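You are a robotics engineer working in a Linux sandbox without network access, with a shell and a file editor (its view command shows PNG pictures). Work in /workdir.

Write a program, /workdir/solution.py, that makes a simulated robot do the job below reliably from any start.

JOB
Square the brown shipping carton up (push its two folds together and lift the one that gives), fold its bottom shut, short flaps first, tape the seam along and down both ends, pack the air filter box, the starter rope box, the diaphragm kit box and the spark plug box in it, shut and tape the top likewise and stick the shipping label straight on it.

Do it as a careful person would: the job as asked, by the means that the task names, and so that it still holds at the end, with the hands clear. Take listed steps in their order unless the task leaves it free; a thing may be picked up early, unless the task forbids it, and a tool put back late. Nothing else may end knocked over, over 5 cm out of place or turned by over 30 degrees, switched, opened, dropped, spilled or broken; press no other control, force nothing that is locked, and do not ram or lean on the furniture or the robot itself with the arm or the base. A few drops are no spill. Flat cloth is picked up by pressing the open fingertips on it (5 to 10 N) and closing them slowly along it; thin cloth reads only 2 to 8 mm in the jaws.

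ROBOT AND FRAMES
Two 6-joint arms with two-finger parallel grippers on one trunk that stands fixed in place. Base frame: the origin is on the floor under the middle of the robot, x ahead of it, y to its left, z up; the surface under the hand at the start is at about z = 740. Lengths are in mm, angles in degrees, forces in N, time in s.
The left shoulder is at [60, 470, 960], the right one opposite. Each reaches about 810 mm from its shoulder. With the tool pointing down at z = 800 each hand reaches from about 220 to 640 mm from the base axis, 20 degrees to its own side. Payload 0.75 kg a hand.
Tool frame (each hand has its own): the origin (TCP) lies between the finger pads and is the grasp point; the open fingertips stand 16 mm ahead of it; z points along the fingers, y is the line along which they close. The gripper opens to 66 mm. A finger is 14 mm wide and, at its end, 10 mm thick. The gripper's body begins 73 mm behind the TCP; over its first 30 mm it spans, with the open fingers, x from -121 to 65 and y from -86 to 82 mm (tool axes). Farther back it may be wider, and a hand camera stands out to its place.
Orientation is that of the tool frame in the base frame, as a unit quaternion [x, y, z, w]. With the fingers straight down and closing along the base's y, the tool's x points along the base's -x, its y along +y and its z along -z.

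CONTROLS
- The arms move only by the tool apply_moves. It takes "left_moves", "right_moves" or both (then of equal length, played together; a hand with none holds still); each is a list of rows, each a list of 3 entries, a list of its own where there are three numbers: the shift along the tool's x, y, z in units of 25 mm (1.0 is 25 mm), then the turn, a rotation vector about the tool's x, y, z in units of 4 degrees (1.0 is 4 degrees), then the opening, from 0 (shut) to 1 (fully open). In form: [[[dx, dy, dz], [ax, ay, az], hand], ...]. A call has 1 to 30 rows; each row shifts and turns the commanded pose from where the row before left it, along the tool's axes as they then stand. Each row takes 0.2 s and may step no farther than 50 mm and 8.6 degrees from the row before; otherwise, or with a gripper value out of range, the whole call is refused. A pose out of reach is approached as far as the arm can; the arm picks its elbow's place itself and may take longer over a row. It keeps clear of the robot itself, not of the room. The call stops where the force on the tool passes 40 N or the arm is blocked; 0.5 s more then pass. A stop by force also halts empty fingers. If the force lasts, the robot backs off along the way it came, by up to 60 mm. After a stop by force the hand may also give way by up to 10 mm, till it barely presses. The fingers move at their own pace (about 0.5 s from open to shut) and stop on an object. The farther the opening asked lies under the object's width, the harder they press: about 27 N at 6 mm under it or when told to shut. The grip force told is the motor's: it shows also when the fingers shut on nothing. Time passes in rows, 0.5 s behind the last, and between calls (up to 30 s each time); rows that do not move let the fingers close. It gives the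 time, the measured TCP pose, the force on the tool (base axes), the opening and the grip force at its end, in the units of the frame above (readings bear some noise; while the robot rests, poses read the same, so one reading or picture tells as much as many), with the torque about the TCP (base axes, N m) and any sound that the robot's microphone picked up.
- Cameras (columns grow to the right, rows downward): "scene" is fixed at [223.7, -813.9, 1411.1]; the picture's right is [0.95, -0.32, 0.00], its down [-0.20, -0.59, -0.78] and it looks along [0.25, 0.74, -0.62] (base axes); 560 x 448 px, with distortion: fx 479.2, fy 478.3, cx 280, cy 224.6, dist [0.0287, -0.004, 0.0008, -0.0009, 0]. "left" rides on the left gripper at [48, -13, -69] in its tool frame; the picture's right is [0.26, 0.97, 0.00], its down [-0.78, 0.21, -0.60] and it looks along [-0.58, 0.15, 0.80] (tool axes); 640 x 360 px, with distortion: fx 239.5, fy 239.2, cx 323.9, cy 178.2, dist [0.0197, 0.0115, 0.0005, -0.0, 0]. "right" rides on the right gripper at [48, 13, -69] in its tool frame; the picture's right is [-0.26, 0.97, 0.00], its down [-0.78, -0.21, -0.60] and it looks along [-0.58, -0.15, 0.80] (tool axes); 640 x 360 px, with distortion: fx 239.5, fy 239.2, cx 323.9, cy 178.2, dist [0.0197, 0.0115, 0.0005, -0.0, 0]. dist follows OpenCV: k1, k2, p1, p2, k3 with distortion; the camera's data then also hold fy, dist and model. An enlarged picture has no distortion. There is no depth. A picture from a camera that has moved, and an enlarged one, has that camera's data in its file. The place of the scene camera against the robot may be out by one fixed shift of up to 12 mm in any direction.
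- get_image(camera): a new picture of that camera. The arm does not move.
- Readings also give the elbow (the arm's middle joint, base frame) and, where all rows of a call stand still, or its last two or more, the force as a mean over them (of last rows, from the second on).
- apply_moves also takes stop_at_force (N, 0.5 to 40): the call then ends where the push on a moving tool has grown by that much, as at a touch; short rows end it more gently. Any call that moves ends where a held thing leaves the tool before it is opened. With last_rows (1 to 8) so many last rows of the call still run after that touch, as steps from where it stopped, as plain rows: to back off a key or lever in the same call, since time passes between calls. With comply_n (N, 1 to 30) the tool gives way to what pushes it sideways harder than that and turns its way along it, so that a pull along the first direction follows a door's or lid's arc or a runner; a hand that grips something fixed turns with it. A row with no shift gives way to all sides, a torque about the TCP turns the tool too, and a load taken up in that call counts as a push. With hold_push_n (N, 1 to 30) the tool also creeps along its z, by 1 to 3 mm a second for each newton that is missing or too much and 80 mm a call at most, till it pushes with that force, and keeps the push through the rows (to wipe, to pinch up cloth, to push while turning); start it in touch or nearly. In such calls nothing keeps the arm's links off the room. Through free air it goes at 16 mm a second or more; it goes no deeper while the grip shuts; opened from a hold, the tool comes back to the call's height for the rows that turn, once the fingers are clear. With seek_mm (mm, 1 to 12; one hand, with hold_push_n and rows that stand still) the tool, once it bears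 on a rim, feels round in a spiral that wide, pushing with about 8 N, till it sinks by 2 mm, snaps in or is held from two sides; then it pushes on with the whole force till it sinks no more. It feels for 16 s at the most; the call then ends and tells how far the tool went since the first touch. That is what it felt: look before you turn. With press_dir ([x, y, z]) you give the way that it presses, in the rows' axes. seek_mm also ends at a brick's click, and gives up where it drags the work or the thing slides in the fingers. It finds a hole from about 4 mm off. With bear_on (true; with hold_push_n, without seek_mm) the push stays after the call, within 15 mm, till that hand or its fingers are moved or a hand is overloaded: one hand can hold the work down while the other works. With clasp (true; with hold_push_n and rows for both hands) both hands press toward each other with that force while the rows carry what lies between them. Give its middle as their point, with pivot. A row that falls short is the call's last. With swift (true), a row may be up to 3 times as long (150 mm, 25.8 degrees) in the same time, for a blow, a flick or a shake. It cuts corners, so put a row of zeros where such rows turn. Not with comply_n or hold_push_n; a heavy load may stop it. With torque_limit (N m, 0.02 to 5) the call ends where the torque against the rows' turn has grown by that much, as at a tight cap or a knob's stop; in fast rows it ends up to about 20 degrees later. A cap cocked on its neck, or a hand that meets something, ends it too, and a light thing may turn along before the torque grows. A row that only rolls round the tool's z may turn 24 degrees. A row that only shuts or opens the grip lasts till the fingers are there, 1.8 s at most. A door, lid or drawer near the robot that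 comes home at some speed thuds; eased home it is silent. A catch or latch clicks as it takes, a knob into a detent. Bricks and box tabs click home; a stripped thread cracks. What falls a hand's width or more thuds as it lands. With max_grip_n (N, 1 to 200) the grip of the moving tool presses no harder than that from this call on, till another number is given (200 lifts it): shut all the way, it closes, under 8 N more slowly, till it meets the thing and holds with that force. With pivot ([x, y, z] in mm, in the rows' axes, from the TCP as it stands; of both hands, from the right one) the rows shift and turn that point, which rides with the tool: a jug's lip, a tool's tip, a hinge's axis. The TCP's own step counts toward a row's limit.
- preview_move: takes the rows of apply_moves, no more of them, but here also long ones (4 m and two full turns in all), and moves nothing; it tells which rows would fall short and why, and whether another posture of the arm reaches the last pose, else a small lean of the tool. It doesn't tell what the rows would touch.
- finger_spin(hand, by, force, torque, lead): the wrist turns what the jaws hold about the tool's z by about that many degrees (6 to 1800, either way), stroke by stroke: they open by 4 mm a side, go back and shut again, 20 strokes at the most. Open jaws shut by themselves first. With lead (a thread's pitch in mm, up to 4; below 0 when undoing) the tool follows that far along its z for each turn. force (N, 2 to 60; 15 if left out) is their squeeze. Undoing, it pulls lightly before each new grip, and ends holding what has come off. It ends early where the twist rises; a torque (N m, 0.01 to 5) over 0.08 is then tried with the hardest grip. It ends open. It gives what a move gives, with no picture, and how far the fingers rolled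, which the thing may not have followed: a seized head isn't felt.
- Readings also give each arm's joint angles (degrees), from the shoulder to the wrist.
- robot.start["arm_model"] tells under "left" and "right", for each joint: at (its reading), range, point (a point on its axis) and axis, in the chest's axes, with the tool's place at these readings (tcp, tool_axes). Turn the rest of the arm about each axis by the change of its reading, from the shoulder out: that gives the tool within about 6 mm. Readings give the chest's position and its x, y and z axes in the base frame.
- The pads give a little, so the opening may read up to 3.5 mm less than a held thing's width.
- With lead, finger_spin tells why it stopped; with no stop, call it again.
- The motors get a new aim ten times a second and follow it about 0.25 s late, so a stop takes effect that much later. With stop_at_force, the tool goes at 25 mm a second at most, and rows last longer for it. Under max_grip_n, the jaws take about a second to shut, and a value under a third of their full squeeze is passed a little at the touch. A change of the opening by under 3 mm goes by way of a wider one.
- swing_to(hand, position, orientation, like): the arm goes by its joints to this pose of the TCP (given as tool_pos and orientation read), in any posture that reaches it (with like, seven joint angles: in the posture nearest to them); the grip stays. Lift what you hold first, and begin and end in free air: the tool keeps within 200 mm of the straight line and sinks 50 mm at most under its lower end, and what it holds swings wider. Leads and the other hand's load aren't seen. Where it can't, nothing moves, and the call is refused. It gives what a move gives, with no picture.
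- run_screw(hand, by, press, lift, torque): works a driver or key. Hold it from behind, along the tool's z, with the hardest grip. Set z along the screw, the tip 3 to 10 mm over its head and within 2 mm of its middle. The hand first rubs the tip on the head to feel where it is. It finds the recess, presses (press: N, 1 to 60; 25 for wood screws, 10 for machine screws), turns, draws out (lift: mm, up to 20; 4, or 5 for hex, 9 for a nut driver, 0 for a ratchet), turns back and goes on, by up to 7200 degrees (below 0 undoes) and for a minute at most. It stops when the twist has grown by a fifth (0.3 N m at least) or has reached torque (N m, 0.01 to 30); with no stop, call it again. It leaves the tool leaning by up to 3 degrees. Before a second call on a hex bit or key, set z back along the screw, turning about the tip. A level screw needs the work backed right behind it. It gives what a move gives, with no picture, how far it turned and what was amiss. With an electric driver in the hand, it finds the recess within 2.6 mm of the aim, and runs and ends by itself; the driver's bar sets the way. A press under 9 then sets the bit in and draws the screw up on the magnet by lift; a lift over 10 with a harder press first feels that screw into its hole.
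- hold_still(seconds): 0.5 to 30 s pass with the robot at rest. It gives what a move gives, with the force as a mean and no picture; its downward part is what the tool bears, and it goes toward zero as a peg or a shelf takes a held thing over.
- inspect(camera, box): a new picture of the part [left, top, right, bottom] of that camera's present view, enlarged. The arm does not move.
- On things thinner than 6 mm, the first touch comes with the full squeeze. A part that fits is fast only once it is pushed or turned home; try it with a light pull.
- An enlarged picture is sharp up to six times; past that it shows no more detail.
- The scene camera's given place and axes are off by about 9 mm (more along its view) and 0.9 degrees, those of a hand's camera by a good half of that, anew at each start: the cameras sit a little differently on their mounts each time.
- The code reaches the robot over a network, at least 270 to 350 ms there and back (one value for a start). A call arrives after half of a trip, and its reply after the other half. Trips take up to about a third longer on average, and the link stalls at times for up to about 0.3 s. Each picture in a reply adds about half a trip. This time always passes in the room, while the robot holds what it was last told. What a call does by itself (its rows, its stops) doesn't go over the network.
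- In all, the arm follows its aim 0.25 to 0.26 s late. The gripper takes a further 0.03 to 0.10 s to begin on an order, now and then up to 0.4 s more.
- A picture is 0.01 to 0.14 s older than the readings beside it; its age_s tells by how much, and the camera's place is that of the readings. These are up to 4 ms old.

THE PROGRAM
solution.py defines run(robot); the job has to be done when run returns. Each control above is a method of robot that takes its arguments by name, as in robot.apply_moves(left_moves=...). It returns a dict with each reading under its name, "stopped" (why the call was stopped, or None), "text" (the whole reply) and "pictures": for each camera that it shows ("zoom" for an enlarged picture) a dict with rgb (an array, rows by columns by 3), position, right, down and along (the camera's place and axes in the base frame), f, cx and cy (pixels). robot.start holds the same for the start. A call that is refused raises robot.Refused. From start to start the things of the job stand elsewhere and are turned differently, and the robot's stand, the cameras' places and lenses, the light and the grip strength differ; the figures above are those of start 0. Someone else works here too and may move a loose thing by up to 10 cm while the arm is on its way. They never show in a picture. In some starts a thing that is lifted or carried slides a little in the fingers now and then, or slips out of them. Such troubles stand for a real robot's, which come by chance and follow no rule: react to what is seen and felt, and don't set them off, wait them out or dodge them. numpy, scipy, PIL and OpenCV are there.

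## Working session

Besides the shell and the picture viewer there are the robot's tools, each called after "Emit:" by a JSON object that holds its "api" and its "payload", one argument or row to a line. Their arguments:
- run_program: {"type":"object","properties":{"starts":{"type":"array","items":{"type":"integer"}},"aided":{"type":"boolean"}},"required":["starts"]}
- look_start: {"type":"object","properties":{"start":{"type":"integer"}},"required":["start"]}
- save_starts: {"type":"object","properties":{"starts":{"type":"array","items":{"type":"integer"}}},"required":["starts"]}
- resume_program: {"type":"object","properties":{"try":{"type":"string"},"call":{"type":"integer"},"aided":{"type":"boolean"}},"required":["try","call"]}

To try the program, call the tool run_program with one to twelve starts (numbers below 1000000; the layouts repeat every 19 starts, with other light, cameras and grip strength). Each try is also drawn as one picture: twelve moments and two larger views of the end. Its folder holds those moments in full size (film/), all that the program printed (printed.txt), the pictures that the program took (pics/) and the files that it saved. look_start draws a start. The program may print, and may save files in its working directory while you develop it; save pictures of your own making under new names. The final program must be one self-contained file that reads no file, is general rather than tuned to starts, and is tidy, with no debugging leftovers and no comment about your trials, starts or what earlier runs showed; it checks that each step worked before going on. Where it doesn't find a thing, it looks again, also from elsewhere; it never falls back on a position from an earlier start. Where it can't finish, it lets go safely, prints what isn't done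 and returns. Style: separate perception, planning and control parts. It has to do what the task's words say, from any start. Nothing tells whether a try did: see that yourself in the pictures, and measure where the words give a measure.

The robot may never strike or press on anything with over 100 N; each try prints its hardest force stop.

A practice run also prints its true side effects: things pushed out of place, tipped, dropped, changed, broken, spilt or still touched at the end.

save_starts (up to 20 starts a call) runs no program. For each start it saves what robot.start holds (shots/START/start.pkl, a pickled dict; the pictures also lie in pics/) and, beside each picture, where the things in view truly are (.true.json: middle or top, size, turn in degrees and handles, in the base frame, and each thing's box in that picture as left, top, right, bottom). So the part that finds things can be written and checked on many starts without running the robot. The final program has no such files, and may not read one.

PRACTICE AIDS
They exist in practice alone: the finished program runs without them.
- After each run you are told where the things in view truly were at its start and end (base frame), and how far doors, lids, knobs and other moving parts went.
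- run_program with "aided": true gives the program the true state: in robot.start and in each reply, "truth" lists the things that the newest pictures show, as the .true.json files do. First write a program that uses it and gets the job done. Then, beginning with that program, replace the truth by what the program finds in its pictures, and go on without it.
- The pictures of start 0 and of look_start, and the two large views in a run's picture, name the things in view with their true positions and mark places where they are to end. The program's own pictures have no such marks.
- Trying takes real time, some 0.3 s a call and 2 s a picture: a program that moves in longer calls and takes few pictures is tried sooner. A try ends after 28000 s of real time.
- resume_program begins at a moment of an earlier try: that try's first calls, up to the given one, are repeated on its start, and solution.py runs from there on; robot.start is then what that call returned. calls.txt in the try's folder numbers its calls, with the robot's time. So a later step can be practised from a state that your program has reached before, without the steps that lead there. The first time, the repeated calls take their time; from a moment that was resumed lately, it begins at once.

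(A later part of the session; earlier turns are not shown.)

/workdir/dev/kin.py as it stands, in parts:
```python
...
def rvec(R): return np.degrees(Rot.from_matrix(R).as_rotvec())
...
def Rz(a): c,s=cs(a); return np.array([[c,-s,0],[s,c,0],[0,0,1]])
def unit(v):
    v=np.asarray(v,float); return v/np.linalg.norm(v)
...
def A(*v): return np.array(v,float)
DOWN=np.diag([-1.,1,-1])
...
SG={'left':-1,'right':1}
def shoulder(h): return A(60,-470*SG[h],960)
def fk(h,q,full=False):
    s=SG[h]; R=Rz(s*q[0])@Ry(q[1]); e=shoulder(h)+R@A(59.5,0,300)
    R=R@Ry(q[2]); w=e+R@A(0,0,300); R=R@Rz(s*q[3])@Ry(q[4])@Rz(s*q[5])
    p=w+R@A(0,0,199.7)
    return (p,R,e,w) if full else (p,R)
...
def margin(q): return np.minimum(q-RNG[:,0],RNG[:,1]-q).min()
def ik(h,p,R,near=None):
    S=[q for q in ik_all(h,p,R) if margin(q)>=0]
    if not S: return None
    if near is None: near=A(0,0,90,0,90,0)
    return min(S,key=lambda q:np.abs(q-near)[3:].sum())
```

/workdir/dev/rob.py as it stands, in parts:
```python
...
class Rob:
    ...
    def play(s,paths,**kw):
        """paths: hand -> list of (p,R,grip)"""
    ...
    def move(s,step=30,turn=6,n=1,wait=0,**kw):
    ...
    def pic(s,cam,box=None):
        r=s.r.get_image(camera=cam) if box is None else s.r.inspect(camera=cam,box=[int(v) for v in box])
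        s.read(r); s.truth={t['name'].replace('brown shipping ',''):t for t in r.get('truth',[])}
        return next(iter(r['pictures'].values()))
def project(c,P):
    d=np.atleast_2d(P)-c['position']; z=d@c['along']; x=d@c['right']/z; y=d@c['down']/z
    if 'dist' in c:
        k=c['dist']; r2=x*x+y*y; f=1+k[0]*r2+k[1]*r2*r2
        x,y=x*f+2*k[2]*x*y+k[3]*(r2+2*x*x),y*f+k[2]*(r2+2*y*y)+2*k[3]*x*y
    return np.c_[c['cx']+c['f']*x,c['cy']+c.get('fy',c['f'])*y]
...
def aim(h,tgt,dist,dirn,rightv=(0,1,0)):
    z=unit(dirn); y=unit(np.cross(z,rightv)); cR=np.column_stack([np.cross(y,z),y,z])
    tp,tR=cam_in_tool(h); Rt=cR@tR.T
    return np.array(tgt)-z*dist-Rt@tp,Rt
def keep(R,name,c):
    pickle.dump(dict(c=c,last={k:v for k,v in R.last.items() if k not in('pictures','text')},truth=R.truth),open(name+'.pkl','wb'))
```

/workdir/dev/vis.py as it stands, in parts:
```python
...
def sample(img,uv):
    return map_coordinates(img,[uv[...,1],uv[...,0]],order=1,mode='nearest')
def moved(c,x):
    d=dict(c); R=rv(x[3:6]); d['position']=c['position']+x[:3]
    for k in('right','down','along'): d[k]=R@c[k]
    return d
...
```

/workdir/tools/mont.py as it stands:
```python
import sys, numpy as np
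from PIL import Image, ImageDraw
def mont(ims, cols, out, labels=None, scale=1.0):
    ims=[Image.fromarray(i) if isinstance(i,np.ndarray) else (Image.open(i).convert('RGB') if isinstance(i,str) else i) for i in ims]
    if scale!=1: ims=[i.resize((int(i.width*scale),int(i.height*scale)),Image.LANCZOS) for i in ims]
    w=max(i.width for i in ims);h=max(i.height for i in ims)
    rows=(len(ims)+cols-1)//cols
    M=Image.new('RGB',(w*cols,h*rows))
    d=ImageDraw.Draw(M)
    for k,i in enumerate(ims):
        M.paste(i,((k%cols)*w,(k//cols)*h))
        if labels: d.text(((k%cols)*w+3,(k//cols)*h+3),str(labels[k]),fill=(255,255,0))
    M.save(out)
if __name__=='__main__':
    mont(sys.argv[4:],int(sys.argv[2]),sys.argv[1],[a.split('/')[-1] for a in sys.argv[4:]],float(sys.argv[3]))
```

View /workdir/v/a.png

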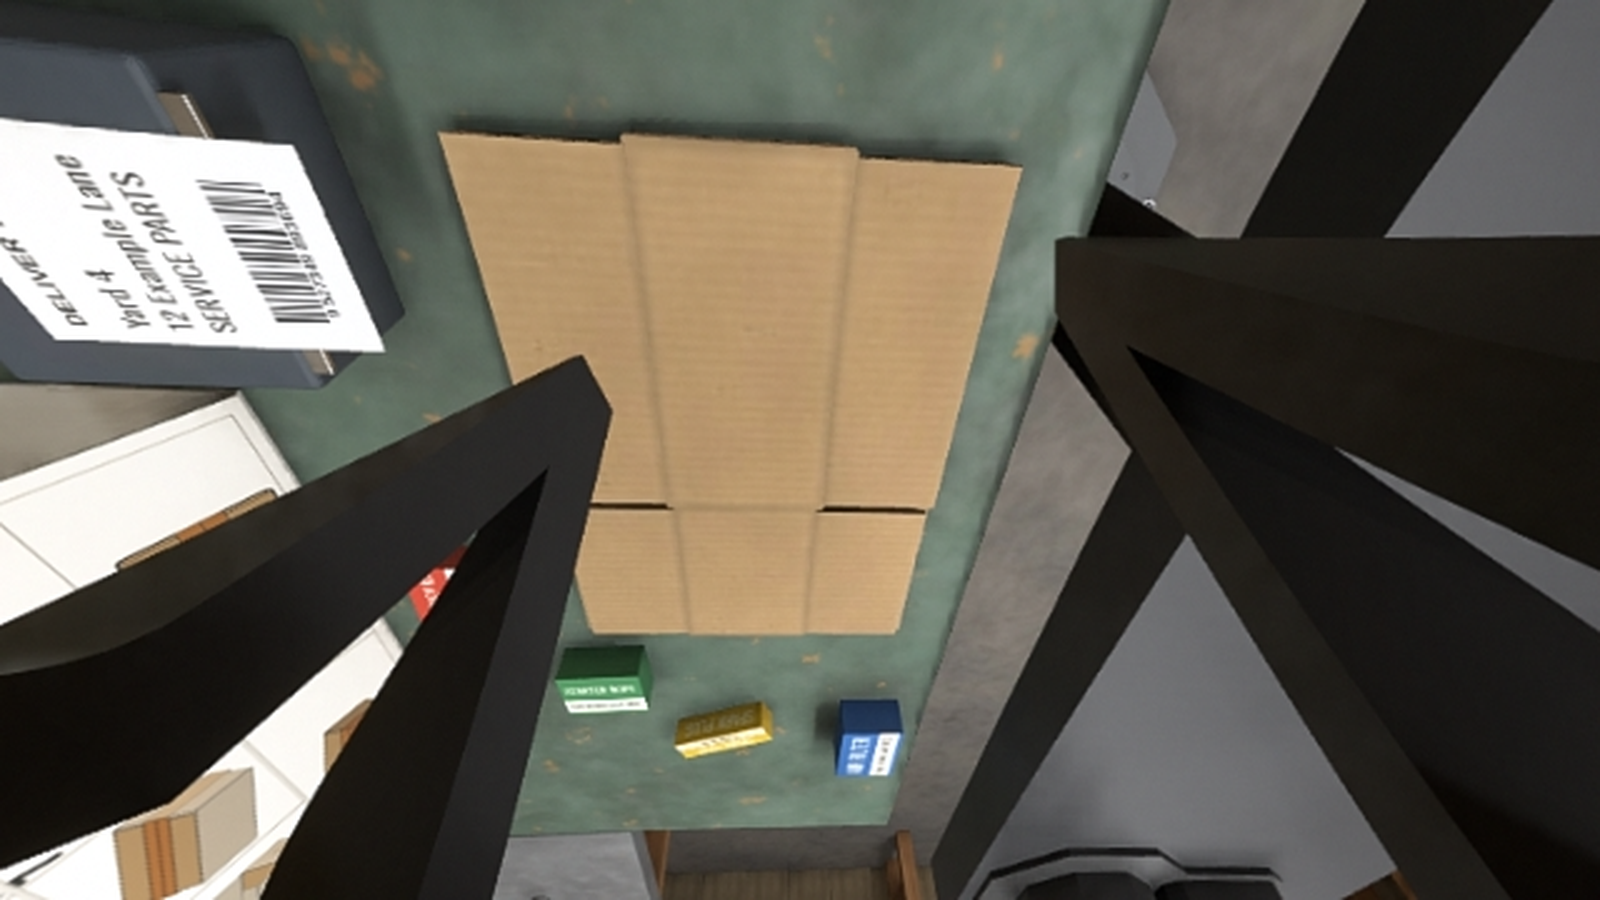

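```bash
cd /workdir/dev; cat > cal.py <<'E'
from vis import *
def flat_points(step=6):
    """edge points of the flat carton's upper faces (carton frame), tangents, outward normals"""
    zl=lambda u:746.9+(u+110)*5.4/150
    S=[]
    for s in(1,-1):
        S+=[((-104,s*127,743.5),(34,s*127,743.5),(0,s,0),1),((-104,s*123.2,zl(-104)),(34,s*123.2,zl(34)),(0,s,0),2),((46,s*127,752.3),(254,s*127,752.3),(0,s,0),0),
            ((-107,s*54,746.9),(-107,s*120,746.9),(-1,0,0),0),((257,s*54,752.3),(257,s*124,752.3),(1,0,0),0)]
    S+=[((-110,-44,746.9),(-110,44,746.9),(-1,0,0),0),((260,-47,752.3),(260,47,752.3),(1,0,0),0)]
    P=[];T=[];N=[];K=[]
    for a,e,n,k in S:
        a=A(*a);e=A(*e);m=int(np.linalg.norm(e-a)/step)+1
        P+=list(np.linspace(a,e,m));T+=[unit(e-a)]*m;N+=[n]*m;K+=[k]*m
    return np.array(P),np.array(T),np.array(N,float),np.array(K)
def placed(pose,P,T,N):
    Q=Rz(pose[2]); return P@Q.T+A(pose[0],pose[1],0),T@Q.T,N@Q.T
def find_edges(c,P,T,N,w):
    f=cv2.GaussianBlur(c['rgb'].astype(np.float32),(0,0),0.6); red=f[...,0]; H,W=red.shape
    tan=(f[...,0]-f[...,2])/(f.sum(2)+30); dark=cv2.dilate(cv2.erode((f.max(2)<62).astype(np.uint8),np.ones((5,5))),np.ones((11,11))).astype(np.float32)
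    uv=project(c,P); t=project(c,P+T)-uv; n=np.c_[t[:,1],-t[:,0]]; n/=np.linalg.norm(n,axis=1)[:,None]
    n*=np.sign(((project(c,P+N)-uv)*n).sum(1))[:,None]
    k=np.arange(-w,w+.1,.2); pts=uv[:,None]+k[None,:,None]*n[:,None]; nn=n[:,None]
    g=sample(red,pts-.7*nn)-sample(red,pts+.7*nn); g[(sample(tan,pts-2.5*nn)<0.09)|(sample(tan,pts+7*nn)*sample(red,pts+7*nn)>14)]=0
    j=g.argmax(1); i=np.arange(len(P)); e=pts[i,j]
    ok=(g[i,j]>15)&(e[:,0]>3)&(e[:,0]<W-4)&(e[:,1]>3)&(e[:,1]<H-4)&(sample(dark,e)==0)&(j>0)&(j<len(k)-1)
    return e,n,ok
def fit_flat(c,pose,ws=(35,25,12,6,3,2)):
    P,T,N,K=flat_points(); P,T,N=placed(pose,P,T,N); x=np.zeros(6)
    # of the two layers' edges keep the one that is outermost in this picture
    a,b=project(c,P[K==1]),project(c,P[K==2]); out=((a-b)*(project(c,P[K==2]+N[K==2])-b)).sum(1)
    use=K==0; use[K==1]=out>0; use[K==2]=out<=0; P,T,N=P[use],T[use],N[use]
    for w in ws:
        e,n,ok=find_edges(moved(c,x),P,T,N,w)
        r=least_squares(lambda x:np.r_[((project(moved(c,x),P[ok])-e[ok])*n[ok]).sum(1),x[:3]/25,x[3:]/4],x,loss='cauchy' if w<20 else 'soft_l1',f_scale=max(.4,w/12)); x=r.x
    return x,P[ok],e[ok],n[ok],np.median(np.abs(r.fun))
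def axes(h,q):
    s=SG[h]; sh=shoulder(h); R1=Rz(s*q[0]); R2=R1@Ry(q[1]); e=sh+R2@A(59.5,0,300); R3=R2@Ry(q[2]); w=e+R3[:,2]*300
    R4=R3@Rz(s*q[3]); R5=R4@Ry(q[4]); R6=R5@Rz(s*q[5])
    return np.array([sh,sh,e,w,w,w]),np.array([s*R1[:,2],R2[:,1],R3[:,1],s*R4[:,2],R5[:,1],s*R6[:,2]]),R2,R3,R6
def torque(h,q):
    O,Ax,R2,R3,R6=axes(h,q)
    M=[(1,.79,O[1]+R2@A(20,0,206)),(2,.74,O[2]+R3[:,2]*188),(4,.12,O[4]+R6[:,2]*47),(5,.85,O[4]+R6@A(-12,0,100))]
    return np.array([sum(np.cross(p-O[j],A(0,0,-9.81e-3*m))@Ax[j] for k,m,p in M if k>=j) for j in range(6)])
E
cat > t3.py <<'E'
import sys; sys.path.insert(0,'/workdir/tools')
from cal import *
from mont import mont
ims=[];OB=[]
for run,pose in(('005_start14',(405,55,-90)),('005_start6',(405,-45,-90))):
  for k in list(range(14)):
    d=pickle.load(open(f'/workdir/runs/{run}/c{k}.pkl','rb')); c=d['c']; im=c['rgb'].copy()
    x,P,e,n,m=fit_flat(c,pose)
    h='right' if k<7 else 'left'; p=np.array(d['last'][h+'_tool_pos']); R=Rot.from_quat(d['last'][h+'_orientation']).as_matrix()
    q=np.array(d['last'][h+'_joint angles'])[[0,1,3,4,5,6]]; pf,Rf=fk(h,q)
    dp=c['position']+x[:3]+rv(x[3:])@(p-c['position'])-p
    print(k,h[0],'dtcp',dp.round(1),'drot',x[3:].round(1),len(P),round(m,2),'fk',(pf-p).round(1),rvec(Rf@R.T).round(1),'cam',(R.T@(c['position']-p)).round(1),(R.T@c['along']).round(3), torque(h,q))
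E
python3 t3.py
```

```text
0 r dtcp [  9.2  -7.  -12.7] drot [-0.9  1.   3.8] 141 0.19 fk [-0.2  0.2  0.7] [0.  0.  0.1] cam [ 48.5  12.9 -70.9] [-0.58 -0.15  0.8 ] [ 0.    8.54  4.22 -0.05  0.    0.  ]
1 r dtcp [  8.    1.  -10.2] drot [-0.5  0.1  3.4] 153 0.2 fk [-0.2  0.   0.1] [0.  0.1 0.1] cam [ 48.   13.5 -70.7] [-0.58 -0.15  0.8 ] [ 0.    5.08  4.17 -0.26  0.19  0.04]
2 r dtcp [  7.7  -0.3 -11.4] drot [-1.2  1.   3.3] 163 0.19 fk [ 0.2 -0.3 -0.2] [-0.   0.1 -0.1] cam [ 48.1  12.9 -70.9] [-0.58 -0.15  0.8 ] [ 0.    7.26  4.04 -0.01  0.08  0.  ]
3 r dtcp [-0.6  6.1 -9.5] drot [-0.4  0.9  3.6] 158 0.2 fk [-0.1 -0.1  0.2] [-0.1  0.  -0. ] cam [ 47.8  13.  -71. ] [-0.58 -0.15  0.8 ] [ 0.    6.56  4.17 -0.12  0.04  0.  ]
4 r dtcp [  0.5 -53.2 -21.9] drot [ 7.2 -1.3  2.2] 123 0.18 fk [-0.4 -0.1  0. ] [-0.  -0.   0.2] cam [ 48.5  13.7 -70.3] [-0.58 -0.15  0.8 ] [ 0.    6.34  3.81 -0.55 -0.22  0.07]
5 r dtcp [ 6.9  3.6 -8.9] drot [-1.4  0.4  3.1] 169 0.22 fk [-0.   0.   0.2] [-0.  -0.1  0.1] cam [ 47.5  13.1 -70.9] [-0.58 -0.15  0.8 ] [ 0.    3.45  4.04 -0.1   0.34 -0.01]
6 r dtcp [  0.8  -0.6 -12. ] drot [ 1.3 -1.5  3.2] 149 0.19 fk [-0.  -0.1  0.4] [ 0.1 -0.1 -0. ] cam [ 48.8  12.9 -70.5] [-0.58 -0.15  0.8 ] [ 0.    7.51  4.14 -0.56 -0.06  0.04]
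7 l dtcp [ 1.5 -6.1 -5.9] drot [-0.1 -2.3 -1.1] 148 0.15 fk [-0.1 -0.   0.6] [0.  0.1 0. ] cam [ 48.  -13.1 -69.7] [-0.58  0.15  0.8 ] [ 0.    9.42  4.13 -0.05 -0.    0.  ]
8 l dtcp [ 2.5 -5.4 -2.1] drot [ 0.5 -2.2 -1.7] 139 0.02 fk [-0.1  0.4  0. ] [ 0.1 -0.   0. ] cam [ 48.  -13.4 -69.3] [-0.58  0.15  0.8 ] [ 0.    5.8   4.2  -0.23  0.21  0.04]
9 l dtcp [ 1.6 -8.2 -2.7] drot [ 0.3 -1.9 -2. ] 129 0.19 fk [-0.3  0.2  0.1] [ 0.1  0.1 -0.1] cam [ 47.6 -13.1 -69.8] [-0.58  0.15  0.8 ] [ 0.    7.97  4.12  0.    0.08 -0.  ]
10 l dtcp [ 0.8 -6.7 -0.3] drot [ 1.1 -1.6 -2.1] 168 0.2 fk [-0.3 -0.1 -0.4] [ 0.1  0.1 -0.1] cam [ 47.4 -12.8 -69.6] [-0.58  0.15  0.8 ] [ 0.    7.15  4.2  -0.11  0.05  0.  ]
11 l dtcp [ 0.3 -3.8 -6.4] drot [ 0.8 -2.  -1.2] 158 0.2 fk [0.4 0.2 0.1] [ 0.  -0.  -0.1] cam [ 47.9 -13.2 -69.5] [-0.58  0.15  0.8 ] [ 0.    6.8   3.9  -0.55 -0.18  0.07]
12 l dtcp [ 0.3 -7.1 -1.4] drot [ 0.4 -2.2 -2.4] 178 0.2 fk [-0.   0.3 -0.3] [-0.   0.1  0.1] cam [ 47.6 -13.  -69.5] [-0.58  0.15  0.8 ] [ 0.    4.15  4.02 -0.06  0.35 -0.01]
13 l dtcp [-1.8 -5.3 -7.8] drot [ 1.2 -2.9 -1. ] 136 0.19 fk [ 0.  -0.   0.8] [-0.1  0.   0. ] cam [ 48.3 -12.9 -69.3] [-0.58  0.15  0.8 ] [ 0.    8.09  4.23 -0.55 -0.01  0.04]
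0 r dtcp [  0.2  10.5 -17.8] drot [-0.2 -4.2 -3.8] 165 0.19 fk [ 0.4 -0.1  0.3] [ 0.  -0.1  0.1] cam [ 47.9  12.7 -70.8] [-0.58 -0.15  0.8 ] [ 0.    8.56  4.21 -0.05 -0.    0.  ]
1 r dtcp [  0.1  13.4 -17.3] drot [-1.7 -2.4 -1.8] 152 0.2 fk [ 0.  -0.1 -0. ] [-0.   0.   0.1] cam [ 47.3  12.8 -71.1] [-0.58 -0.15  0.8 ] [ 0.    5.09  4.17 -0.26  0.19  0.04]
2 r dtcp [  1.4  14.  -14.9] drot [-0.4 -4.1 -1.7] 107 0.18 fk [-0.3  0.3  0.4] [0.1 0.1 0.1] cam [ 47.8  12.1 -71.1] [-0.58 -0.15  0.8 ] [ 0.    7.29  4.04 -0.01  0.08  0.  ]
3 r dtcp [ -1.    6.7 -15.4] drot [-2.  -4.4 -2.5] 119 0.19 fk [0.1 0.3 0.3] [ 0.  -0.1 -0. ] cam [ 48.   12.6 -71. ] [-0.58 -0.15  0.8 ] [ 0.    6.57  4.17 -0.12  0.04  0.  ]
4 r dtcp [ -8.4  12.1 -23.2] drot [-5.8 -0.8 -1.3] 167 0.19 fk [-0.1  0.1  0.2] [-0.   0.1 -0. ] cam [ 47.8  13.5 -70.7] [-0.58 -0.15  0.8 ] [ 0.    6.36  3.82 -0.55 -0.22  0.07]
5 r dtcp [  1.3  17.5 -11.2] drot [-0.4 -2.8 -1.1] 135 0.19 fk [-0.2  0.2 -0.1] [-0.1 -0.   0.1] cam [ 47.4  12.4 -70.9] [-0.58 -0.15  0.8 ] [ 0.    3.43  4.02 -0.1   0.34 -0.01]
6 r dtcp [ -8.3   9.9 -24.9] drot [-3.7 -0.9 -1.9] 113 0.2 fk [-0.4 -0.2 -0.4] [0.  0.1 0.1] cam [ 48.3  13.3 -70.6] [-0.58 -0.15  0.8 ] [ 0.    7.54  4.14 -0.56 -0.06  0.04]
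7 l dtcp [-8.5 -9.6 -3.1] drot [-1.8 -0.2 -1.3] 157 0.2 fk [-0.1  0.2  0.3] [ 0.1  0.  -0.1] cam [ 47.5 -12.5 -69.7] [-0.58  0.15  0.8 ] [ 0.    9.48  4.11 -0.06  0.    0.  ]
8 l dtcp [-7.6 -7.2 -1.5] drot [-1.3 -1.5 -0.6] 137 0.18 fk [-0.  -0.2  0.4] [ 0.   0.  -0.1] cam [ 47.5 -12.5 -70. ] [-0.58  0.15  0.8 ] [ 0.    5.77  4.22 -0.24  0.21  0.04]
9 l dtcp [-8.5 -4.5 -1.9] drot [-1.3 -0.1 -1.4] 120 0.16 fk [0.2 0.3 0.3] [-0.  -0.1 -0. ] cam [ 47.6 -12.3 -69.4] [-0.58  0.15  0.8 ] [ 0.    7.96  4.13 -0.01  0.08  0.  ]
10 l dtcp [-5.2 -0.7 -0. ] drot [-0.8 -0.8 -1.5] 173 0.19 fk [-0.1  0.   0.5] [ 0.  -0.  -0.1] cam [ 48.  -12.2 -69.7] [-0.58  0.15  0.8 ] [ 0.    7.12  4.21 -0.11  0.05  0.  ]
11 l dtcp [-5.5 -5.2  1.7] drot [-1.2 -1.7  0.2] 154 0.19 fk [-0.3 -0.1 -0. ] [ 0.   0.1 -0. ] cam [ 47.6 -12.6 -69.7] [-0.58  0.15  0.8 ] [ 0.    6.79  3.89 -0.56 -0.18  0.07]
12 l dtcp [-7.7 -4.  -4.1] drot [-1.  -1.1 -1. ] 168 0.19 fk [-0.3 -0.1 -0. ] [-0. -0.  0.] cam [ 47.7 -12.6 -69.1] [-0.58  0.15  0.8 ] [ 0.    4.12  4.03 -0.07  0.35 -0.01]
13 l dtcp [-0.3 -9.6  4.2] drot [-1.1 -1.6  0.5] 158 0.19 fk [ 0.4  0.2 -0.1] [-0.1  0.   0.1] cam [ 47.5 -12.8 -69.7] [-0.58  0.15  0.8 ] [ 0.    8.11  4.23 -0.56 -0.01  0.04]
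```

```bash
cd /workdir; cat >> dev/rob.py <<'E'
def jpath(h,q0,q1,g,step=40,turn=7.5):
    n=1
    while True:
        P=[fk(h,q0+(q1-q0)*k/n) for k in range(n+1)]
        if all(np.linalg.norm(a[0]-b[0])<step and np.linalg.norm(rvec(a[1].T@b[1]))<turn for a,b in zip(P,P[1:])): break
        n+=1
    return [(p,R,g) for p,R in P[1:]]
def jmove(R,h,q1,wait=0,**kw):
    q0=ik(h,*R.cmd[h],R.q(h)); P=jpath(h,q0,np.array(q1,float),R.grip[h]); return R.play({h:P+P[-1:]*wait},**kw)
E
cat > dev/gen_poses.py <<'E'
from rob import *
rng=np.random.default_rng(1); out={}
for h in SG:
    Q=[]
    while len(Q)<36:
        el=rng.uniform(25,85); az=rng.uniform(-180,180); d=A(np.cos(np.radians(el))*np.cos(np.radians(az)),np.cos(np.radians(el))*np.sin(np.radians(az)),-np.sin(np.radians(el)))
        p,R=aim(h,A(400,-20,745)+rng.normal(0,15,3)*[1,1,0],rng.uniform(300,460),d,Rz(rng.uniform(-180,180))@A(0,1,0))
        q=ik(h,p,R)
        if q is None or margin(q)<8 or q[4]<15 or p[2]<880 or p[0]>520 or abs(q[3])>110 or abs(q[5])>150 or p[1]*SG[h]>150: continue
        w=fk(h,q,True)[3]
        if w[2]<980 or w[0]>560 or w[0]<150 or p[0]<200: continue
        if (p+R@A(-121,0,-130))[2]<900: continue
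        Q.append(q)
    o=[]; cur=A(20,8,86,0,86,20)
    while Q:
        k=int(np.argmin([np.abs((q-cur)*[2,2,2,1,1,.6]).sum() for q in Q])); cur=Q.pop(k); o.append(cur)
    out[h]=np.array(o); print(h,np.array(o).min(0).round(),np.array(o).max(0).round(), min(p[2] for a,b in zip(o,o[1:]) for p,R,g in jpath(h,a,b,1)))
pickle.dump(out,open('/workdir/dev/poses.pkl','wb'))
E
cd dev; python3 gen_poses.py; cd ..
cat > solution.py <<'E'
import sys,time; sys.path.insert(0,'/workdir/dev')
from rob import *
def run(robot):
    t0=time.time()
    R=Rob(robot); Q=pickle.load(open('/workdir/dev/poses.pkl','rb'))
    R.move(left=([350,520,1050],DOWN),right=([350,-520,1050],DOWN))
    c=R.pic('scene'); keep(R,'s',c)
    k=0
    for h in ['right','left']:
        home=R.q(h)
        for q in Q[h]:
            jmove(R,h,q,wait=1); c=R.pic(h); keep(R,f'{h[0]}{k}',c); k+=1
            if np.abs(R.q(h)-q).max()>4: print('off',k,R.q(h),q)
        jmove(R,h,home)
    tip=A(600,-345,790); k=0
    for tgt,dist,dirn,z in [(tip,200,[0.3,0,-1],1),(tip,180,[0.5,0.7,-1],1),(tip,200,[0.5,-0.5,-1],1),([480,-345,790],330,[0.3,0,-1],0)]:
        p,Rt=aim('right',tgt,dist,dirn)
        if ik('right',p,Rt) is None: print('unreach',p); continue
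        R.move(right=(p,Rt),wait=2); c=R.pic('right'); keep(R,f'g{k}',c)
        if z: c=R.pic('right',[230,125,420,232]); keep(R,f'gz{k}',c)
        k+=1
    print(t0,time.time()-t0)
E
```

```text
left [  14.  -14.   29.  -61.   20. -149.] [ 76.  52. 141.  93. 111. 120.] 874.2275643473143
right [   5.   -7.   34.  -93.   27. -118.] [ 79.  49. 137.  92. 116. 143.] 884.8803014625198
```

Emit:
{"api": "run_program", "payload": {
  "starts": [14,15]
}}

```text
start 14: the program ran to its end; ended at 268 s after 163 calls; force stops 0; side effects: none; picture: runs/006_start14/film.png
truly, at the start (base frame, mm): brown shipping carton middle [405.0, 55.0, 742.0], turned -90.0 degrees; air filter box middle [289.0, 320.0, 757.0], turned -90.0 degrees; brown shipping carton inside top [360.0, 55.0, 818.0], turned -90.0 degrees; starter rope box middle [523.0, 217.0, 755.0], turned -177.0 degrees; diaphragm kit box middle [615.0, 103.0, 751.0], turned -94.0 degrees; spark plug box middle [427.0, 308.0, 753.0], turned 22.0 degrees; shipping label middle [605.0, -170.0, 815.0], turned -90.0 degrees; brown shipping carton back bottom flap middle [316.0, -95.0, 751.0], turned to 0.0 degrees (shut 90.0, open 0.0); brown shipping carton back wall middle [405.0, -95.0, 751.0], turned to 178.0 degrees (shut 90.0, open 0.0); brown shipping carton back top flap middle [494.0, -95.0, 751.0], turned to 0.0 degrees (shut 90.0, open 0.0); brown shipping carton front bottom flap middle [316.0, 55.0, 742.0], turned to 0.0 degrees (shut 90.0, open 0.0); brown shipping carton left bottom flap middle [320.0, 90.0, 748.0], turned to 0.0 degrees (shut 90.0, open 0.0); brown shipping carton left wall middle [405.0, 90.0, 748.0], turned to 2.0 degrees (shut 90.0, open 0.0);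 brown shipping carton front top flap middle [494.0, 55.0, 742.0], turned to 0.0 degrees (shut 90.0, open 0.0); brown shipping carton left top flap middle [490.0, 90.0, 748.0], turned to 0.0 degrees (shut 90.0, open 0.0); red tape gun middle [449.0, -346.0, 769.0], turned 10.0 degrees
truly, at the end (base frame, mm): brown shipping carton middle [405.0, 55.0, 742.0], turned -90.0 degrees; air filter box middle [289.0, 320.0, 757.0], turned -90.0 degrees; brown shipping carton inside top [360.0, 55.0, 818.0], turned -90.0 degrees; starter rope box middle [523.0, 217.0, 755.0], turned -177.0 degrees; spark plug box middle [427.0, 308.0, 753.0], turned 22.0 degrees; shipping label middle [605.0, -170.0, 815.0], turned -90.0 degrees; red tape gun middle [449.0, -346.0, 769.0], turned 10.0 degrees; brown shipping carton right wall middle [405.0, -130.0, 744.0], turned to 2.0 degrees (shut 90.0, open 0.0); brown shipping carton right top flap middle [490.0, -130.0, 744.0], turned to -0.0 degrees (shut 90.0, open 0.0); brown shipping carton right bottom flap middle [320.0, -130.0, 744.0], turned to -0.0 degrees (shut 90.0, open 0.0); brown shipping carton back wall middle [405.0, -95.0, 751.0], turned to 178.0 degrees (shut 90.0, open 0.0); label feeder middle [631.0, -170.0, 777.0], turned -90.0 degrees; brown shipping carton back top flap middle [494.0, -95.0, 751.0], turned to 0.0 degrees (shut 90.0, open 0.0); brown shipping carton back bottom flap middle [316.0, -95.0, 751.0], turned to 0.0 degrees (shut 90.0, open 0.0)
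truly, parts that move: brown shipping carton back bottom flap turns from 90 (shut) to 0 (open) degrees: 0 at the start, 0 to 0 on the way, 0 at the end; brown shipping carton back wall turns from 90 (shut) to 0 (open) degrees: 178 at the start, 178 to 178 on the way, 178 at the end; brown shipping carton back top flap turns from 90 (shut) to 0 (open) degrees: 0 at the start, 0 to 0 on the way, 0 at the end; brown shipping carton front bottom flap turns from 90 (shut) to 0 (open) degrees: 0 at the start, 0 to 0 on the way, 0 at the end; brown shipping carton left bottom flap turns from 90 (shut) to 0 (open) degrees: 0 at the start, 0 to 0 on the way, 0 at the end; brown shipping carton left wall turns from 90 (shut) to 0 (open) degrees: 2 at the start, 2 to 2 on the way, 2 at the end; brown shipping carton front top flap turns from 90 (shut) to 0 (open) degrees: 0 at the start, 0 to 0 on the way, 0 at the end; brown shipping carton left top flap turns from 90 (shut) to 0 (open) degrees: 0 at the start, 0 to 0 on the way, 0 at the end
1797850389.6187618 332.5220534801483

start 15: the program ran to its end; ended at 279 s after 163 calls; force stops 0; side effects: none; picture: runs/006_start15/film.png
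truly, at the start (base frame, mm): brown shipping carton middle [405.0, 55.0, 742.0], turned -90.0 degrees; air filter box middle [526.0, 354.0, 757.0], turned -155.0 degrees; brown shipping carton inside top [360.0, 55.0, 818.0], turned -90.0 degrees; starter rope box middle [584.0, 65.0, 755.0], turned -19.0 degrees; diaphragm kit box middle [620.0, 243.0, 751.0], turned -47.0 degrees; spark plug box middle [307.0, 214.0, 753.0], turned 87.0 degrees; shipping label middle [605.0, -170.0, 815.0], turned -90.0 degrees; brown shipping carton back bottom flap middle [316.0, -95.0, 751.0], turned to 0.0 degrees (shut 90.0, open 0.0); brown shipping carton left wall middle [405.0, 90.0, 748.0], turned to 2.0 degrees (shut 90.0, open 0.0); brown shipping carton left bottom flap middle [320.0, 90.0, 748.0], turned to 0.0 degrees (shut 90.0, open 0.0); brown shipping carton back wall middle [405.0, -95.0, 751.0], turned to 178.0 degrees (shut 90.0, open 0.0); brown shipping carton front bottom flap middle [316.0, 55.0, 742.0], turned to 0.0 degrees (shut 90.0, open 0.0); brown shipping carton left top flap middle [490.0, 90.0, 748.0], turned to 0.0 degrees (shut 90.0, open 0.0); brown shipping carton front top flap middle [494.0, 55.0, 742.0], turned to 0.0 degrees (shut 90.0, open 0.0); brown shipping carton back top flap middle [494.0, -95.0, 751.0], turned to 0.0 degrees (shut 90.0, open 0.0); red tape gun middle [449.0, -346.0, 769.0], turned 10.0 degrees
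truly, at the end (base frame, mm): brown shipping carton middle [405.0, 55.0, 742.0], turned -90.0 degrees; air filter box middle [526.0, 354.0, 757.0], turned -155.0 degrees; brown shipping carton inside top [360.0, 55.0, 818.0], turned -90.0 degrees; starter rope box middle [584.0, 65.0, 755.0], turned -19.0 degrees; diaphragm kit box middle [620.0, 243.0, 751.0], turned -47.0 degrees; spark plug box middle [307.0, 214.0, 753.0], turned 87.0 degrees; shipping label middle [605.0, -170.0, 815.0], turned -90.0 degrees; red tape gun middle [449.0, -346.0, 769.0], turned 10.0 degrees; brown shipping carton right wall middle [405.0, -130.0, 744.0], turned to 2.0 degrees (shut 90.0, open 0.0); brown shipping carton right top flap middle [490.0, -130.0, 744.0], turned to -0.0 degrees (shut 90.0, open 0.0); brown shipping carton right bottom flap middle [320.0, -130.0, 744.0], turned to -0.0 degrees (shut 90.0, open 0.0); brown shipping carton back wall middle [405.0, -95.0, 751.0], turned to 178.0 degrees (shut 90.0, open 0.0); label feeder middle [631.0, -170.0, 777.0], turned -90.0 degrees; brown shipping carton back top flap middle [494.0, -95.0, 751.0], turned to 0.0 degrees (shut 90.0, open 0.0); brown shipping carton back bottom flap middle [316.0, -95.0, 751.0], turned to 0.0 degrees (shut 90.0, open 0.0)
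truly, parts that move: brown shipping carton back bottom flap turns from 90 (shut) to 0 (open) degrees: 0 at the start, 0 to 0 on the way, 0 at the end; brown shipping carton left wall turns from 90 (shut) to 0 (open) degrees: 2 at the start, 2 to 2 on the way, 2 at the end; brown shipping carton left bottom flap turns from 90 (shut) to 0 (open) degrees: 0 at the start, 0 to 0 on the way, 0 at the end; brown shipping carton back wall turns from 90 (shut) to 0 (open) degrees: 178 at the start, 178 to 178 on the way, 178 at the end; brown shipping carton front bottom flap turns from 90 (shut) to 0 (open) degrees: 0 at the start, 0 to 0 on the way, 0 at the end; brown shipping carton left top flap turns from 90 (shut) to 0 (open) degrees: 0 at the start, 0 to 0 on the way, 0 at the end; brown shipping carton front top flap turns from 90 (shut) to 0 (open) degrees: 0 at the start, 0 to 0 on the way, 0 at the end; brown shipping carton back top flap turns from 90 (shut) to 0 (open) degrees: 0 at the start, 0 to 0 on the way, 0 at the end
1797850389.6675968 340.5302834510803
```

```bash
cd /workdir/dev; cat > t4.py <<'E'
from cal import *
OB={}
for run in('006_start14','006_start15'):
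  for k in range(72):
    h='right' if k<36 else 'left'
    d=pickle.load(open(f'/workdir/runs/{run}/{h[0]}{k}.pkl','rb')); c=d['c']
    try: x,P,e,n,m=fit_flat(c,(405,55,-90))
    except Exception as ex: continue
    p=np.array(d['last'][h+'_tool_pos']); R=Rot.from_quat(d['last'][h+'_orientation']).as_matrix()
    q=np.array(d['last'][h+'_joint angles'])[[0,1,3,4,5,6]]
    c={k:v for k,v in c.items() if k!='rgb'}
    OB.setdefault((run,h),[]).append(dict(c=c,p=p,R=R,q=q,x=x,P=P,e=e,n=n,k=k,tau=torque(h,q)))
pickle.dump(OB,open('ob.pkl','wb'))
E
python3 t4.py
cat > t5.py <<'E'
from cal import *
import sys
OB=pickle.load(open('ob.pkl','rb'))
def true_cam(h,o,dq,cm):
    p0,R0=fk(h,o['q']); p1,R1=fk(h,o['q']+dq); D=R1@R0.T; c=o['c']; d=dict(c); Rm=o['R']@rv(cm[3:])@o['R'].T
    d['position']=p1+D@(c['position']+o['R']@cm[:3]-p0)
    for k in('right','down','along'): d[k]=D@Rm@c[k]
    return d
def dqf(o,x): return x[:6]+np.r_[0,x[12:16]*o['tau'][1:5],0]+np.r_[0,0,0,x[16:18]*np.tanh(o['tau'][3:5]/x[18]),0]
for (run,h),L in OB.items():
    def res(x,L): return [((project(true_cam(h,o,dqf(o,x),x[6:12]),o['P'][::3])-o['e'][::3])*o['n'][::3]).sum(1) for o in L]
    x=np.r_[np.zeros(18),.05]; pri=lambda x:np.r_[x[:6]/3,x[6:9]/5,x[9:12]/.6,x[12:18]/5,(x[18]-.05)/.1]
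    for fs in(5,1,.5):
        r=least_squares(lambda x:np.concatenate(res(x,L)+[pri(x)]),x,loss='cauchy',f_scale=fs,max_nfev=15); x=r.x
    print(run,h,'off',x[:6],'cam',x[6:12],'compl',x[12:16],'play',x[16:])
    print('   rms px',np.array([np.sqrt(np.mean(a**2)) for a in res(x,L)]).round(1))
    pickle.dump(x,open(f'x_{run}_{h}.pkl','wb'))
E
time python3 t5.py
```

```text
006_start14 right off [-0.84  0.77 -0.06  0.7   1.32 -4.31] cam [-7.85 -2.35  9.7   0.71 -0.02 -0.03] compl [-0.06 -0.02 -0.32 -0.21] play [0.04 0.02 0.02]
   rms px [0.5 0.6 0.7 1.  0.6 0.4 0.4 0.2 0.4 0.6 0.6 0.5 0.3 0.6 0.7 0.4 0.3 0.3 0.3 0.7 0.6 0.4 0.5 1.  1.  2.  0.7 0.6 0.4 0.3 1.5 0.5 0.4 0.5 0.3 0.9]
006_start14 left off [ 0.73  0.18  0.03 -1.69 -0.94 -1.03] cam [-2.48 -0.69  1.55  0.05 -0.22 -0.02] compl [ 0.01 -0.01 -0.05  0.03] play [ 0.   -0.01  0.05]
   rms px [0.3 0.4 0.4 0.9 0.7 0.6 0.4 0.5 0.4 0.4 0.3 0.3 0.4 0.4 0.5 0.4 0.5 0.5 0.3 0.4 0.2 0.5 0.7 1.4 1.  0.7 0.5 0.6 0.5 0.6 0.3 0.6 1.7 0.5 1.2 0.5]
006_start15 right off [ 0.7   0.43 -0.02 -2.13 -0.32 -0.4 ] cam [-6.96 -2.28  7.39  0.57  0.4  -0.09] compl [-0.02  0.02 -0.05  0.03] play [-0.03 -0.01 -0.08]
   rms px [0.5 0.5 0.6 0.9 0.6 0.7 0.3 0.3 0.4 0.5 0.5 0.3 0.3 0.5 0.7 0.4 0.3 0.3 0.4 0.5 0.5 0.3 0.4 0.5 0.7 1.  0.6 0.4 0.3 0.5 1.1 0.6 0.5 0.5 0.4 1.6]
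006_start15 left off [ 1.89  0.58 -0.27 -4.98 -0.48 -1.42] cam [-4.82  1.51  4.2   0.11 -0.45 -4.6 ] compl [-0.04 -0.01 -0.03 -0.06] play [0.01 0.02 0.03]
   rms px [0.3 0.5 0.5 1.2 0.6 0.6 0.5 0.5 0.5 1.  0.2 0.3 0.4 0.5 0.5 0.4 0.6 0.5 0.3 0.4 0.3 0.6 0.7 1.4 0.9 0.7 0.6 0.9 0.7 0.6 0.4 0.4 1.8 0.7 0.7 0.5]
real	0m34.000s
user	0m46.185s
sys	0m0.128s
```

```bash
cd /workdir/dev; cat > t6.py <<'E'
from cal import *
import sys
OB=pickle.load(open('ob.pkl','rb'))
def true_cam(h,o,x,extra=0):
    dq=x[:6]+np.r_[0,x[12:16]*o['tau'][1:5],0]+extra; cm=x[6:12]
    p0,R0,e0,w0=fk(h,o['q'],True); p1,R1,e1,w1=fk(h,o['q']+dq,True); D=R1@R0.T; c=o['c']; d=dict(c); Rm=o['R']@rv(cm[3:])@o['R'].T
    d['position']=p1+D@(c['position']+o['R']@cm[:3]-p0)+x[16]*unit(e1-shoulder(h))+x[17]*unit(w1-e1)+x[18:21]
    for k in('right','down','along'): d[k]=D@Rm@c[k]
    d['f']=c['f']*(1+x[21]/100); d['fy']=c['fy']*(1+x[21]/100); d['cx']=c['cx']+x[24]; d['cy']=c['cy']+x[25]
    return d
def res1(h,o,x,extra=0):
    P=o['P'][::3].copy(); P[:,2]+=x[26]*(P[:,2]<744); P[:,1]+=x[23]*(np.abs(P[:,0]-405)<126)*(np.abs(np.abs(P[:,0]-405)-123.2)>.05)*np.sign(P[:,1]+20)
    return ((project(true_cam(h,o,x,extra),P)-o['e'][::3])*o['n'][::3]).sum(1)+x[22]
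sig=np.r_[[3]*6,[5]*3,[.6]*3,[.1]*4,[3]*5,1,1,2,2,2,2]
for (run,h),L in OB.items():
    x=np.zeros(27); x[:12]=pickle.load(open(f'x_{run}_{h}.pkl','rb'))[:12]; x[11]=0
    def f(x,fs):
        r=np.concatenate([res1(h,o,x) for o in L]); return np.r_[np.sign(r)*fs*np.sqrt(np.log1p((r/fs)**2)),x/sig]
    for fs in(5,.5): x=least_squares(f,x,args=(fs,),max_nfev=10).x
    print(run,h,'off',x[:6],'cam',x[6:12],'compl',x[12:16],'len',x[16:18],'base',x[18:21],'f%,bias,dim,cx,cy,z',x[21:])
    print('   med px',np.array([np.median(np.abs(res1(h,o,x))) for o in L]).round(2))
    E=np.array([least_squares(lambda d:np.r_[res1(h,o,x,d),d/.3],np.zeros(6),loss='cauchy',f_scale=.5).x for o in L]); print('   dq sd',E.std(0))
E
time python3 t6.py
```

```text
006_start14 right off [-0.44  0.1   0.46  0.81  1.27 -3.78] cam [-7.93 -3.02  8.83  0.46  0.14 -0.17] compl [-0.01 -0.01  0.   -0.  ] len [ 0.3 -0. ] base [ 5.87 -0.64 -0.28] f%,bias,dim,cx,cy,z [-0.45  0.08  1.02 -0.54 -0.59 -0.39]
   med px [0.16 0.17 0.19 0.33 0.19 0.16 0.16 0.11 0.14 0.18 0.19 0.14 0.2  0.22 0.18 0.21 0.11 0.11 0.19 0.21 0.3  0.17 0.13 0.2  0.24 0.46 0.17 0.14 0.18 0.16 0.29 0.19 0.15
 0.21 0.17 0.26]
   dq sd [0.04 0.03 0.02 0.03 0.03 0.13]
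006_start14 left off [ 0.41  0.13  0.01 -1.71 -0.95 -1.29] cam [-2.07 -0.25  0.82  0.11 -0.03  0.06] compl [ 0.   -0.   -0.03  0.02] len [0.13 0.44] base [-3.32 -1.21  0.18] f%,bias,dim,cx,cy,z [ 0.32 -0.02  0.69 -0.47 -0.68 -0.84]
   med px [0.12 0.13 0.16 0.26 0.24 0.21 0.13 0.13 0.16 0.18 0.14 0.15 0.2  0.16 0.16 0.13 0.18 0.19 0.13 0.17 0.13 0.16 0.27 0.29 0.17 0.17 0.17 0.17 0.18 0.19 0.17 0.18 0.16
 0.17 0.27 0.11]
   dq sd [0.03 0.04 0.09 0.09 0.03 0.04]
006_start15 right off [ 0.52  0.47 -0.02 -2.12 -0.35 -0.48] cam [-7.31 -2.55  7.27  0.63  0.67 -0.09] compl [-0.02  0.04  0.07  0.05] len [0.15 0.19] base [-1.1   0.87  0.87] f%,bias,dim,cx,cy,z [-0.31  0.07  0.95 -0.42 -0.78 -0.26]
   med px [0.18 0.13 0.19 0.28 0.15 0.19 0.11 0.15 0.2  0.17 0.12 0.15 0.15 0.18 0.18 0.12 0.12 0.11 0.26 0.15 0.21 0.15 0.15 0.28 0.26 0.34 0.15 0.13 0.14 0.21 0.23 0.14 0.14
 0.22 0.15 0.3 ]
   dq sd [0.05 0.03 0.02 0.04 0.04 0.04]
006_start15 left off [ 1.52  0.21 -0.03 -5.   -0.47  2.6 ] cam [-3.44  5.29  2.73  0.19 -0.31 -0.2 ] compl [-0.01 -0.01  0.01  0.01] len [0.58 0.81] base [-3.08 -2.7  -0.51] f%,bias,dim,cx,cy,z [ 0.07  0.09  0.85 -0.58 -0.56 -0.71]
   med px [0.14 0.13 0.17 0.21 0.2  0.21 0.17 0.24 0.17 0.6  0.16 0.13 0.14 0.15 0.16 0.26 0.2  0.15 0.28 0.11 0.13 0.19 0.18 0.19 0.16 0.18 0.17 0.17 0.24 0.15 0.15 0.17 0.16
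 0.13 0.13 0.17]
   dq sd [0.03 0.03 0.02 0.03 0.03 0.04]
real	0m32.925s
user	0m39.027s
sys	0m0.157s
```

```bash
cd /workdir/dev; cat > t7.py <<'E'
from cal import *
Q=pickle.load(open('poses.pkl','rb'))
for run in('006_start14','006_start15'):
  for h,k0 in(('right',0),('left',36)):
    DQ=[];TA=[];SN=[]
    for k in range(1,36):
        l=pickle.load(open(f'/workdir/runs/{run}/{h[0]}{k+k0}.pkl','rb'))['last']
        q=np.array(l[h+'_joint angles'])[[0,1,3,4,5,6]]; O,Ax,*_=axes(h,q); p=np.array(l[h+'_tool_pos'])
        F=np.array(l[h+'_contact_force']); M=np.array(l[h+'_moment'])
        TA.append([Ax[j]@(np.cross((p-O[j])/1000,F)+M) for j in range(6)]); DQ.append(q-Q[h][k]); SN.append(np.sign(Q[h][k]-Q[h][k-1])*(np.abs(Q[h][k]-Q[h][k-1])>2))
    DQ,TA,SN=map(np.array,(DQ,TA,SN))
    print(run,h)
    for j in range(6):
        a=np.polyfit(TA[:,j],DQ[:,j],1); m=SN[:,j]!=0; b=np.polyfit(SN[m,j],DQ[m,j],1)
        print('  j',j+1,'deg/Nm',a.round(2),'sd',np.std(DQ[:,j]-np.polyval(a,TA[:,j])).round(2),' lag',b.round(2),'sd',np.std(DQ[m,j]-np.polyval(b,SN[m,j])).round(2),'fric Nm',np.polyfit(SN[m,j],TA[m,j],1).round(2))
E
python3 t7.py; cd ..; ls runs/006_start14/pics | tail -16 | grep png; python3 - <<'E'
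import sys; sys.path+=['/workdir/tools','/workdir/dev']
from vis import *; from mont import mont
L=[pickle.load(open(f'/workdir/runs/006_start14/{n}.pkl','rb'))['c']['rgb'] for n in('gz0','gz1','gz2','g3')]
mont(L,2,'/workdir/v/a.png')
E
```

```text
006_start14 right
  j 1 deg/Nm [ 0.03 -0.06] sd 0.19  lag [-0.04 -0.05] sd 0.19 fric Nm [-0.13  0.13]
  j 2 deg/Nm [0.32 0.08] sd 0.71  lag [-0.73  0.1 ] sd 0.21 fric Nm [-0.26  0.21]
  j 3 deg/Nm [0.26 0.51] sd 0.31  lag [-0.5   0.51] sd 0.24 fric Nm [-1.49 -0.12]
  j 4 deg/Nm [-0.28  0.11] sd 0.38  lag [-0.12  0.1 ] sd 0.37 fric Nm [-0.03 -0.02]
  j 5 deg/Nm [-0.07 -0.04] sd 0.33  lag [-0.3  -0.07] sd 0.23 fric Nm [ 0.47 -0.04]
  j 6 deg/Nm [ 7.1  -0.22] sd 0.44  lag [-0.31 -0.2 ] sd 0.4 fric Nm [-0.01  0.  ]
006_start14 left
  j 1 deg/Nm [0.   0.02] sd 0.15  lag [-0.04  0.04] sd 0.13 fric Nm [-0.09 -0.  ]
  j 2 deg/Nm [0.57 0.74] sd 0.82  lag [-0.81  0.77] sd 0.46 fric Nm [-0.4   0.16]
  j 3 deg/Nm [ 0.22 -0.28] sd 0.49  lag [-0.35 -0.28] sd 0.46 fric Nm [-1.3  -0.08]
  j 4 deg/Nm [ 0.12 -0.67] sd 0.33  lag [-0.13 -0.64] sd 0.23 fric Nm [-0.05 -0.04]
  j 5 deg/Nm [-0.09  0.2 ] sd 0.34  lag [-0.25  0.19] sd 0.27 fric Nm [ 0.63 -0.31]
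  j 6 deg/Nm [4.33 0.21] sd 0.36  lag [-0.18  0.21] sd 0.33 fric Nm [-0.01 -0.  ]
006_start15 right
  j 1 deg/Nm [ 0.01 -0.05] sd 0.15  lag [-0.04 -0.05] sd 0.14 fric Nm [-0.06 -0.06]
  j 2 deg/Nm [0.34 0.37] sd 0.76  lag [-0.77  0.39] sd 0.27 fric Nm [-0.31  0.23]
  j 3 deg/Nm [0.22 0.11] sd 0.36  lag [-0.4   0.08] sd 0.34 fric Nm [-1.52 -0.18]
  j 4 deg/Nm [-0.67  0.24] sd 0.32  lag [-0.2   0.26] sd 0.29 fric Nm [-0.01 -0.05]
  j 5 deg/Nm [-0.01  0.15] sd 0.3  lag [-0.2   0.13] sd 0.26 fric Nm [ 0.48 -0.14]
  j 6 deg/Nm [ 1.27 -0.18] sd 0.37  lag [-0.24 -0.17] sd 0.28 fric Nm [-0.01  0.  ]
006_start15 left
  j 1 deg/Nm [-0.01 -0.01] sd 0.13  lag [-0.04  0.  ] sd 0.12 fric Nm [-0.01  0.05]
  j 2 deg/Nm [0.43 0.47] sd 0.78  lag [-0.77  0.45] sd 0.37 fric Nm [-0.38  0.11]
  j 3 deg/Nm [0.18 0.04] sd 0.41  lag [-0.36  0.05] sd 0.32 fric Nm [-1.35 -0.1 ]
  j 4 deg/Nm [-0.18 -0.15] sd 0.33  lag [-0.16 -0.15] sd 0.3 fric Nm [-0.07 -0.04]
  j 5 deg/Nm [-0.05  0.18] sd 0.23  lag [-0.2   0.15] sd 0.14 fric Nm [ 0.62 -0.19]
  j 6 deg/Nm [ 3.   -0.06] sd 0.36  lag [-0.28 -0.06] sd 0.25 fric Nm [-0.01 -0.  ]
179_left.png
183_right.png
184_zoom.png
187_right.png
188_zoom.png
190_right.png
191_zoom.png
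193_right.png
```

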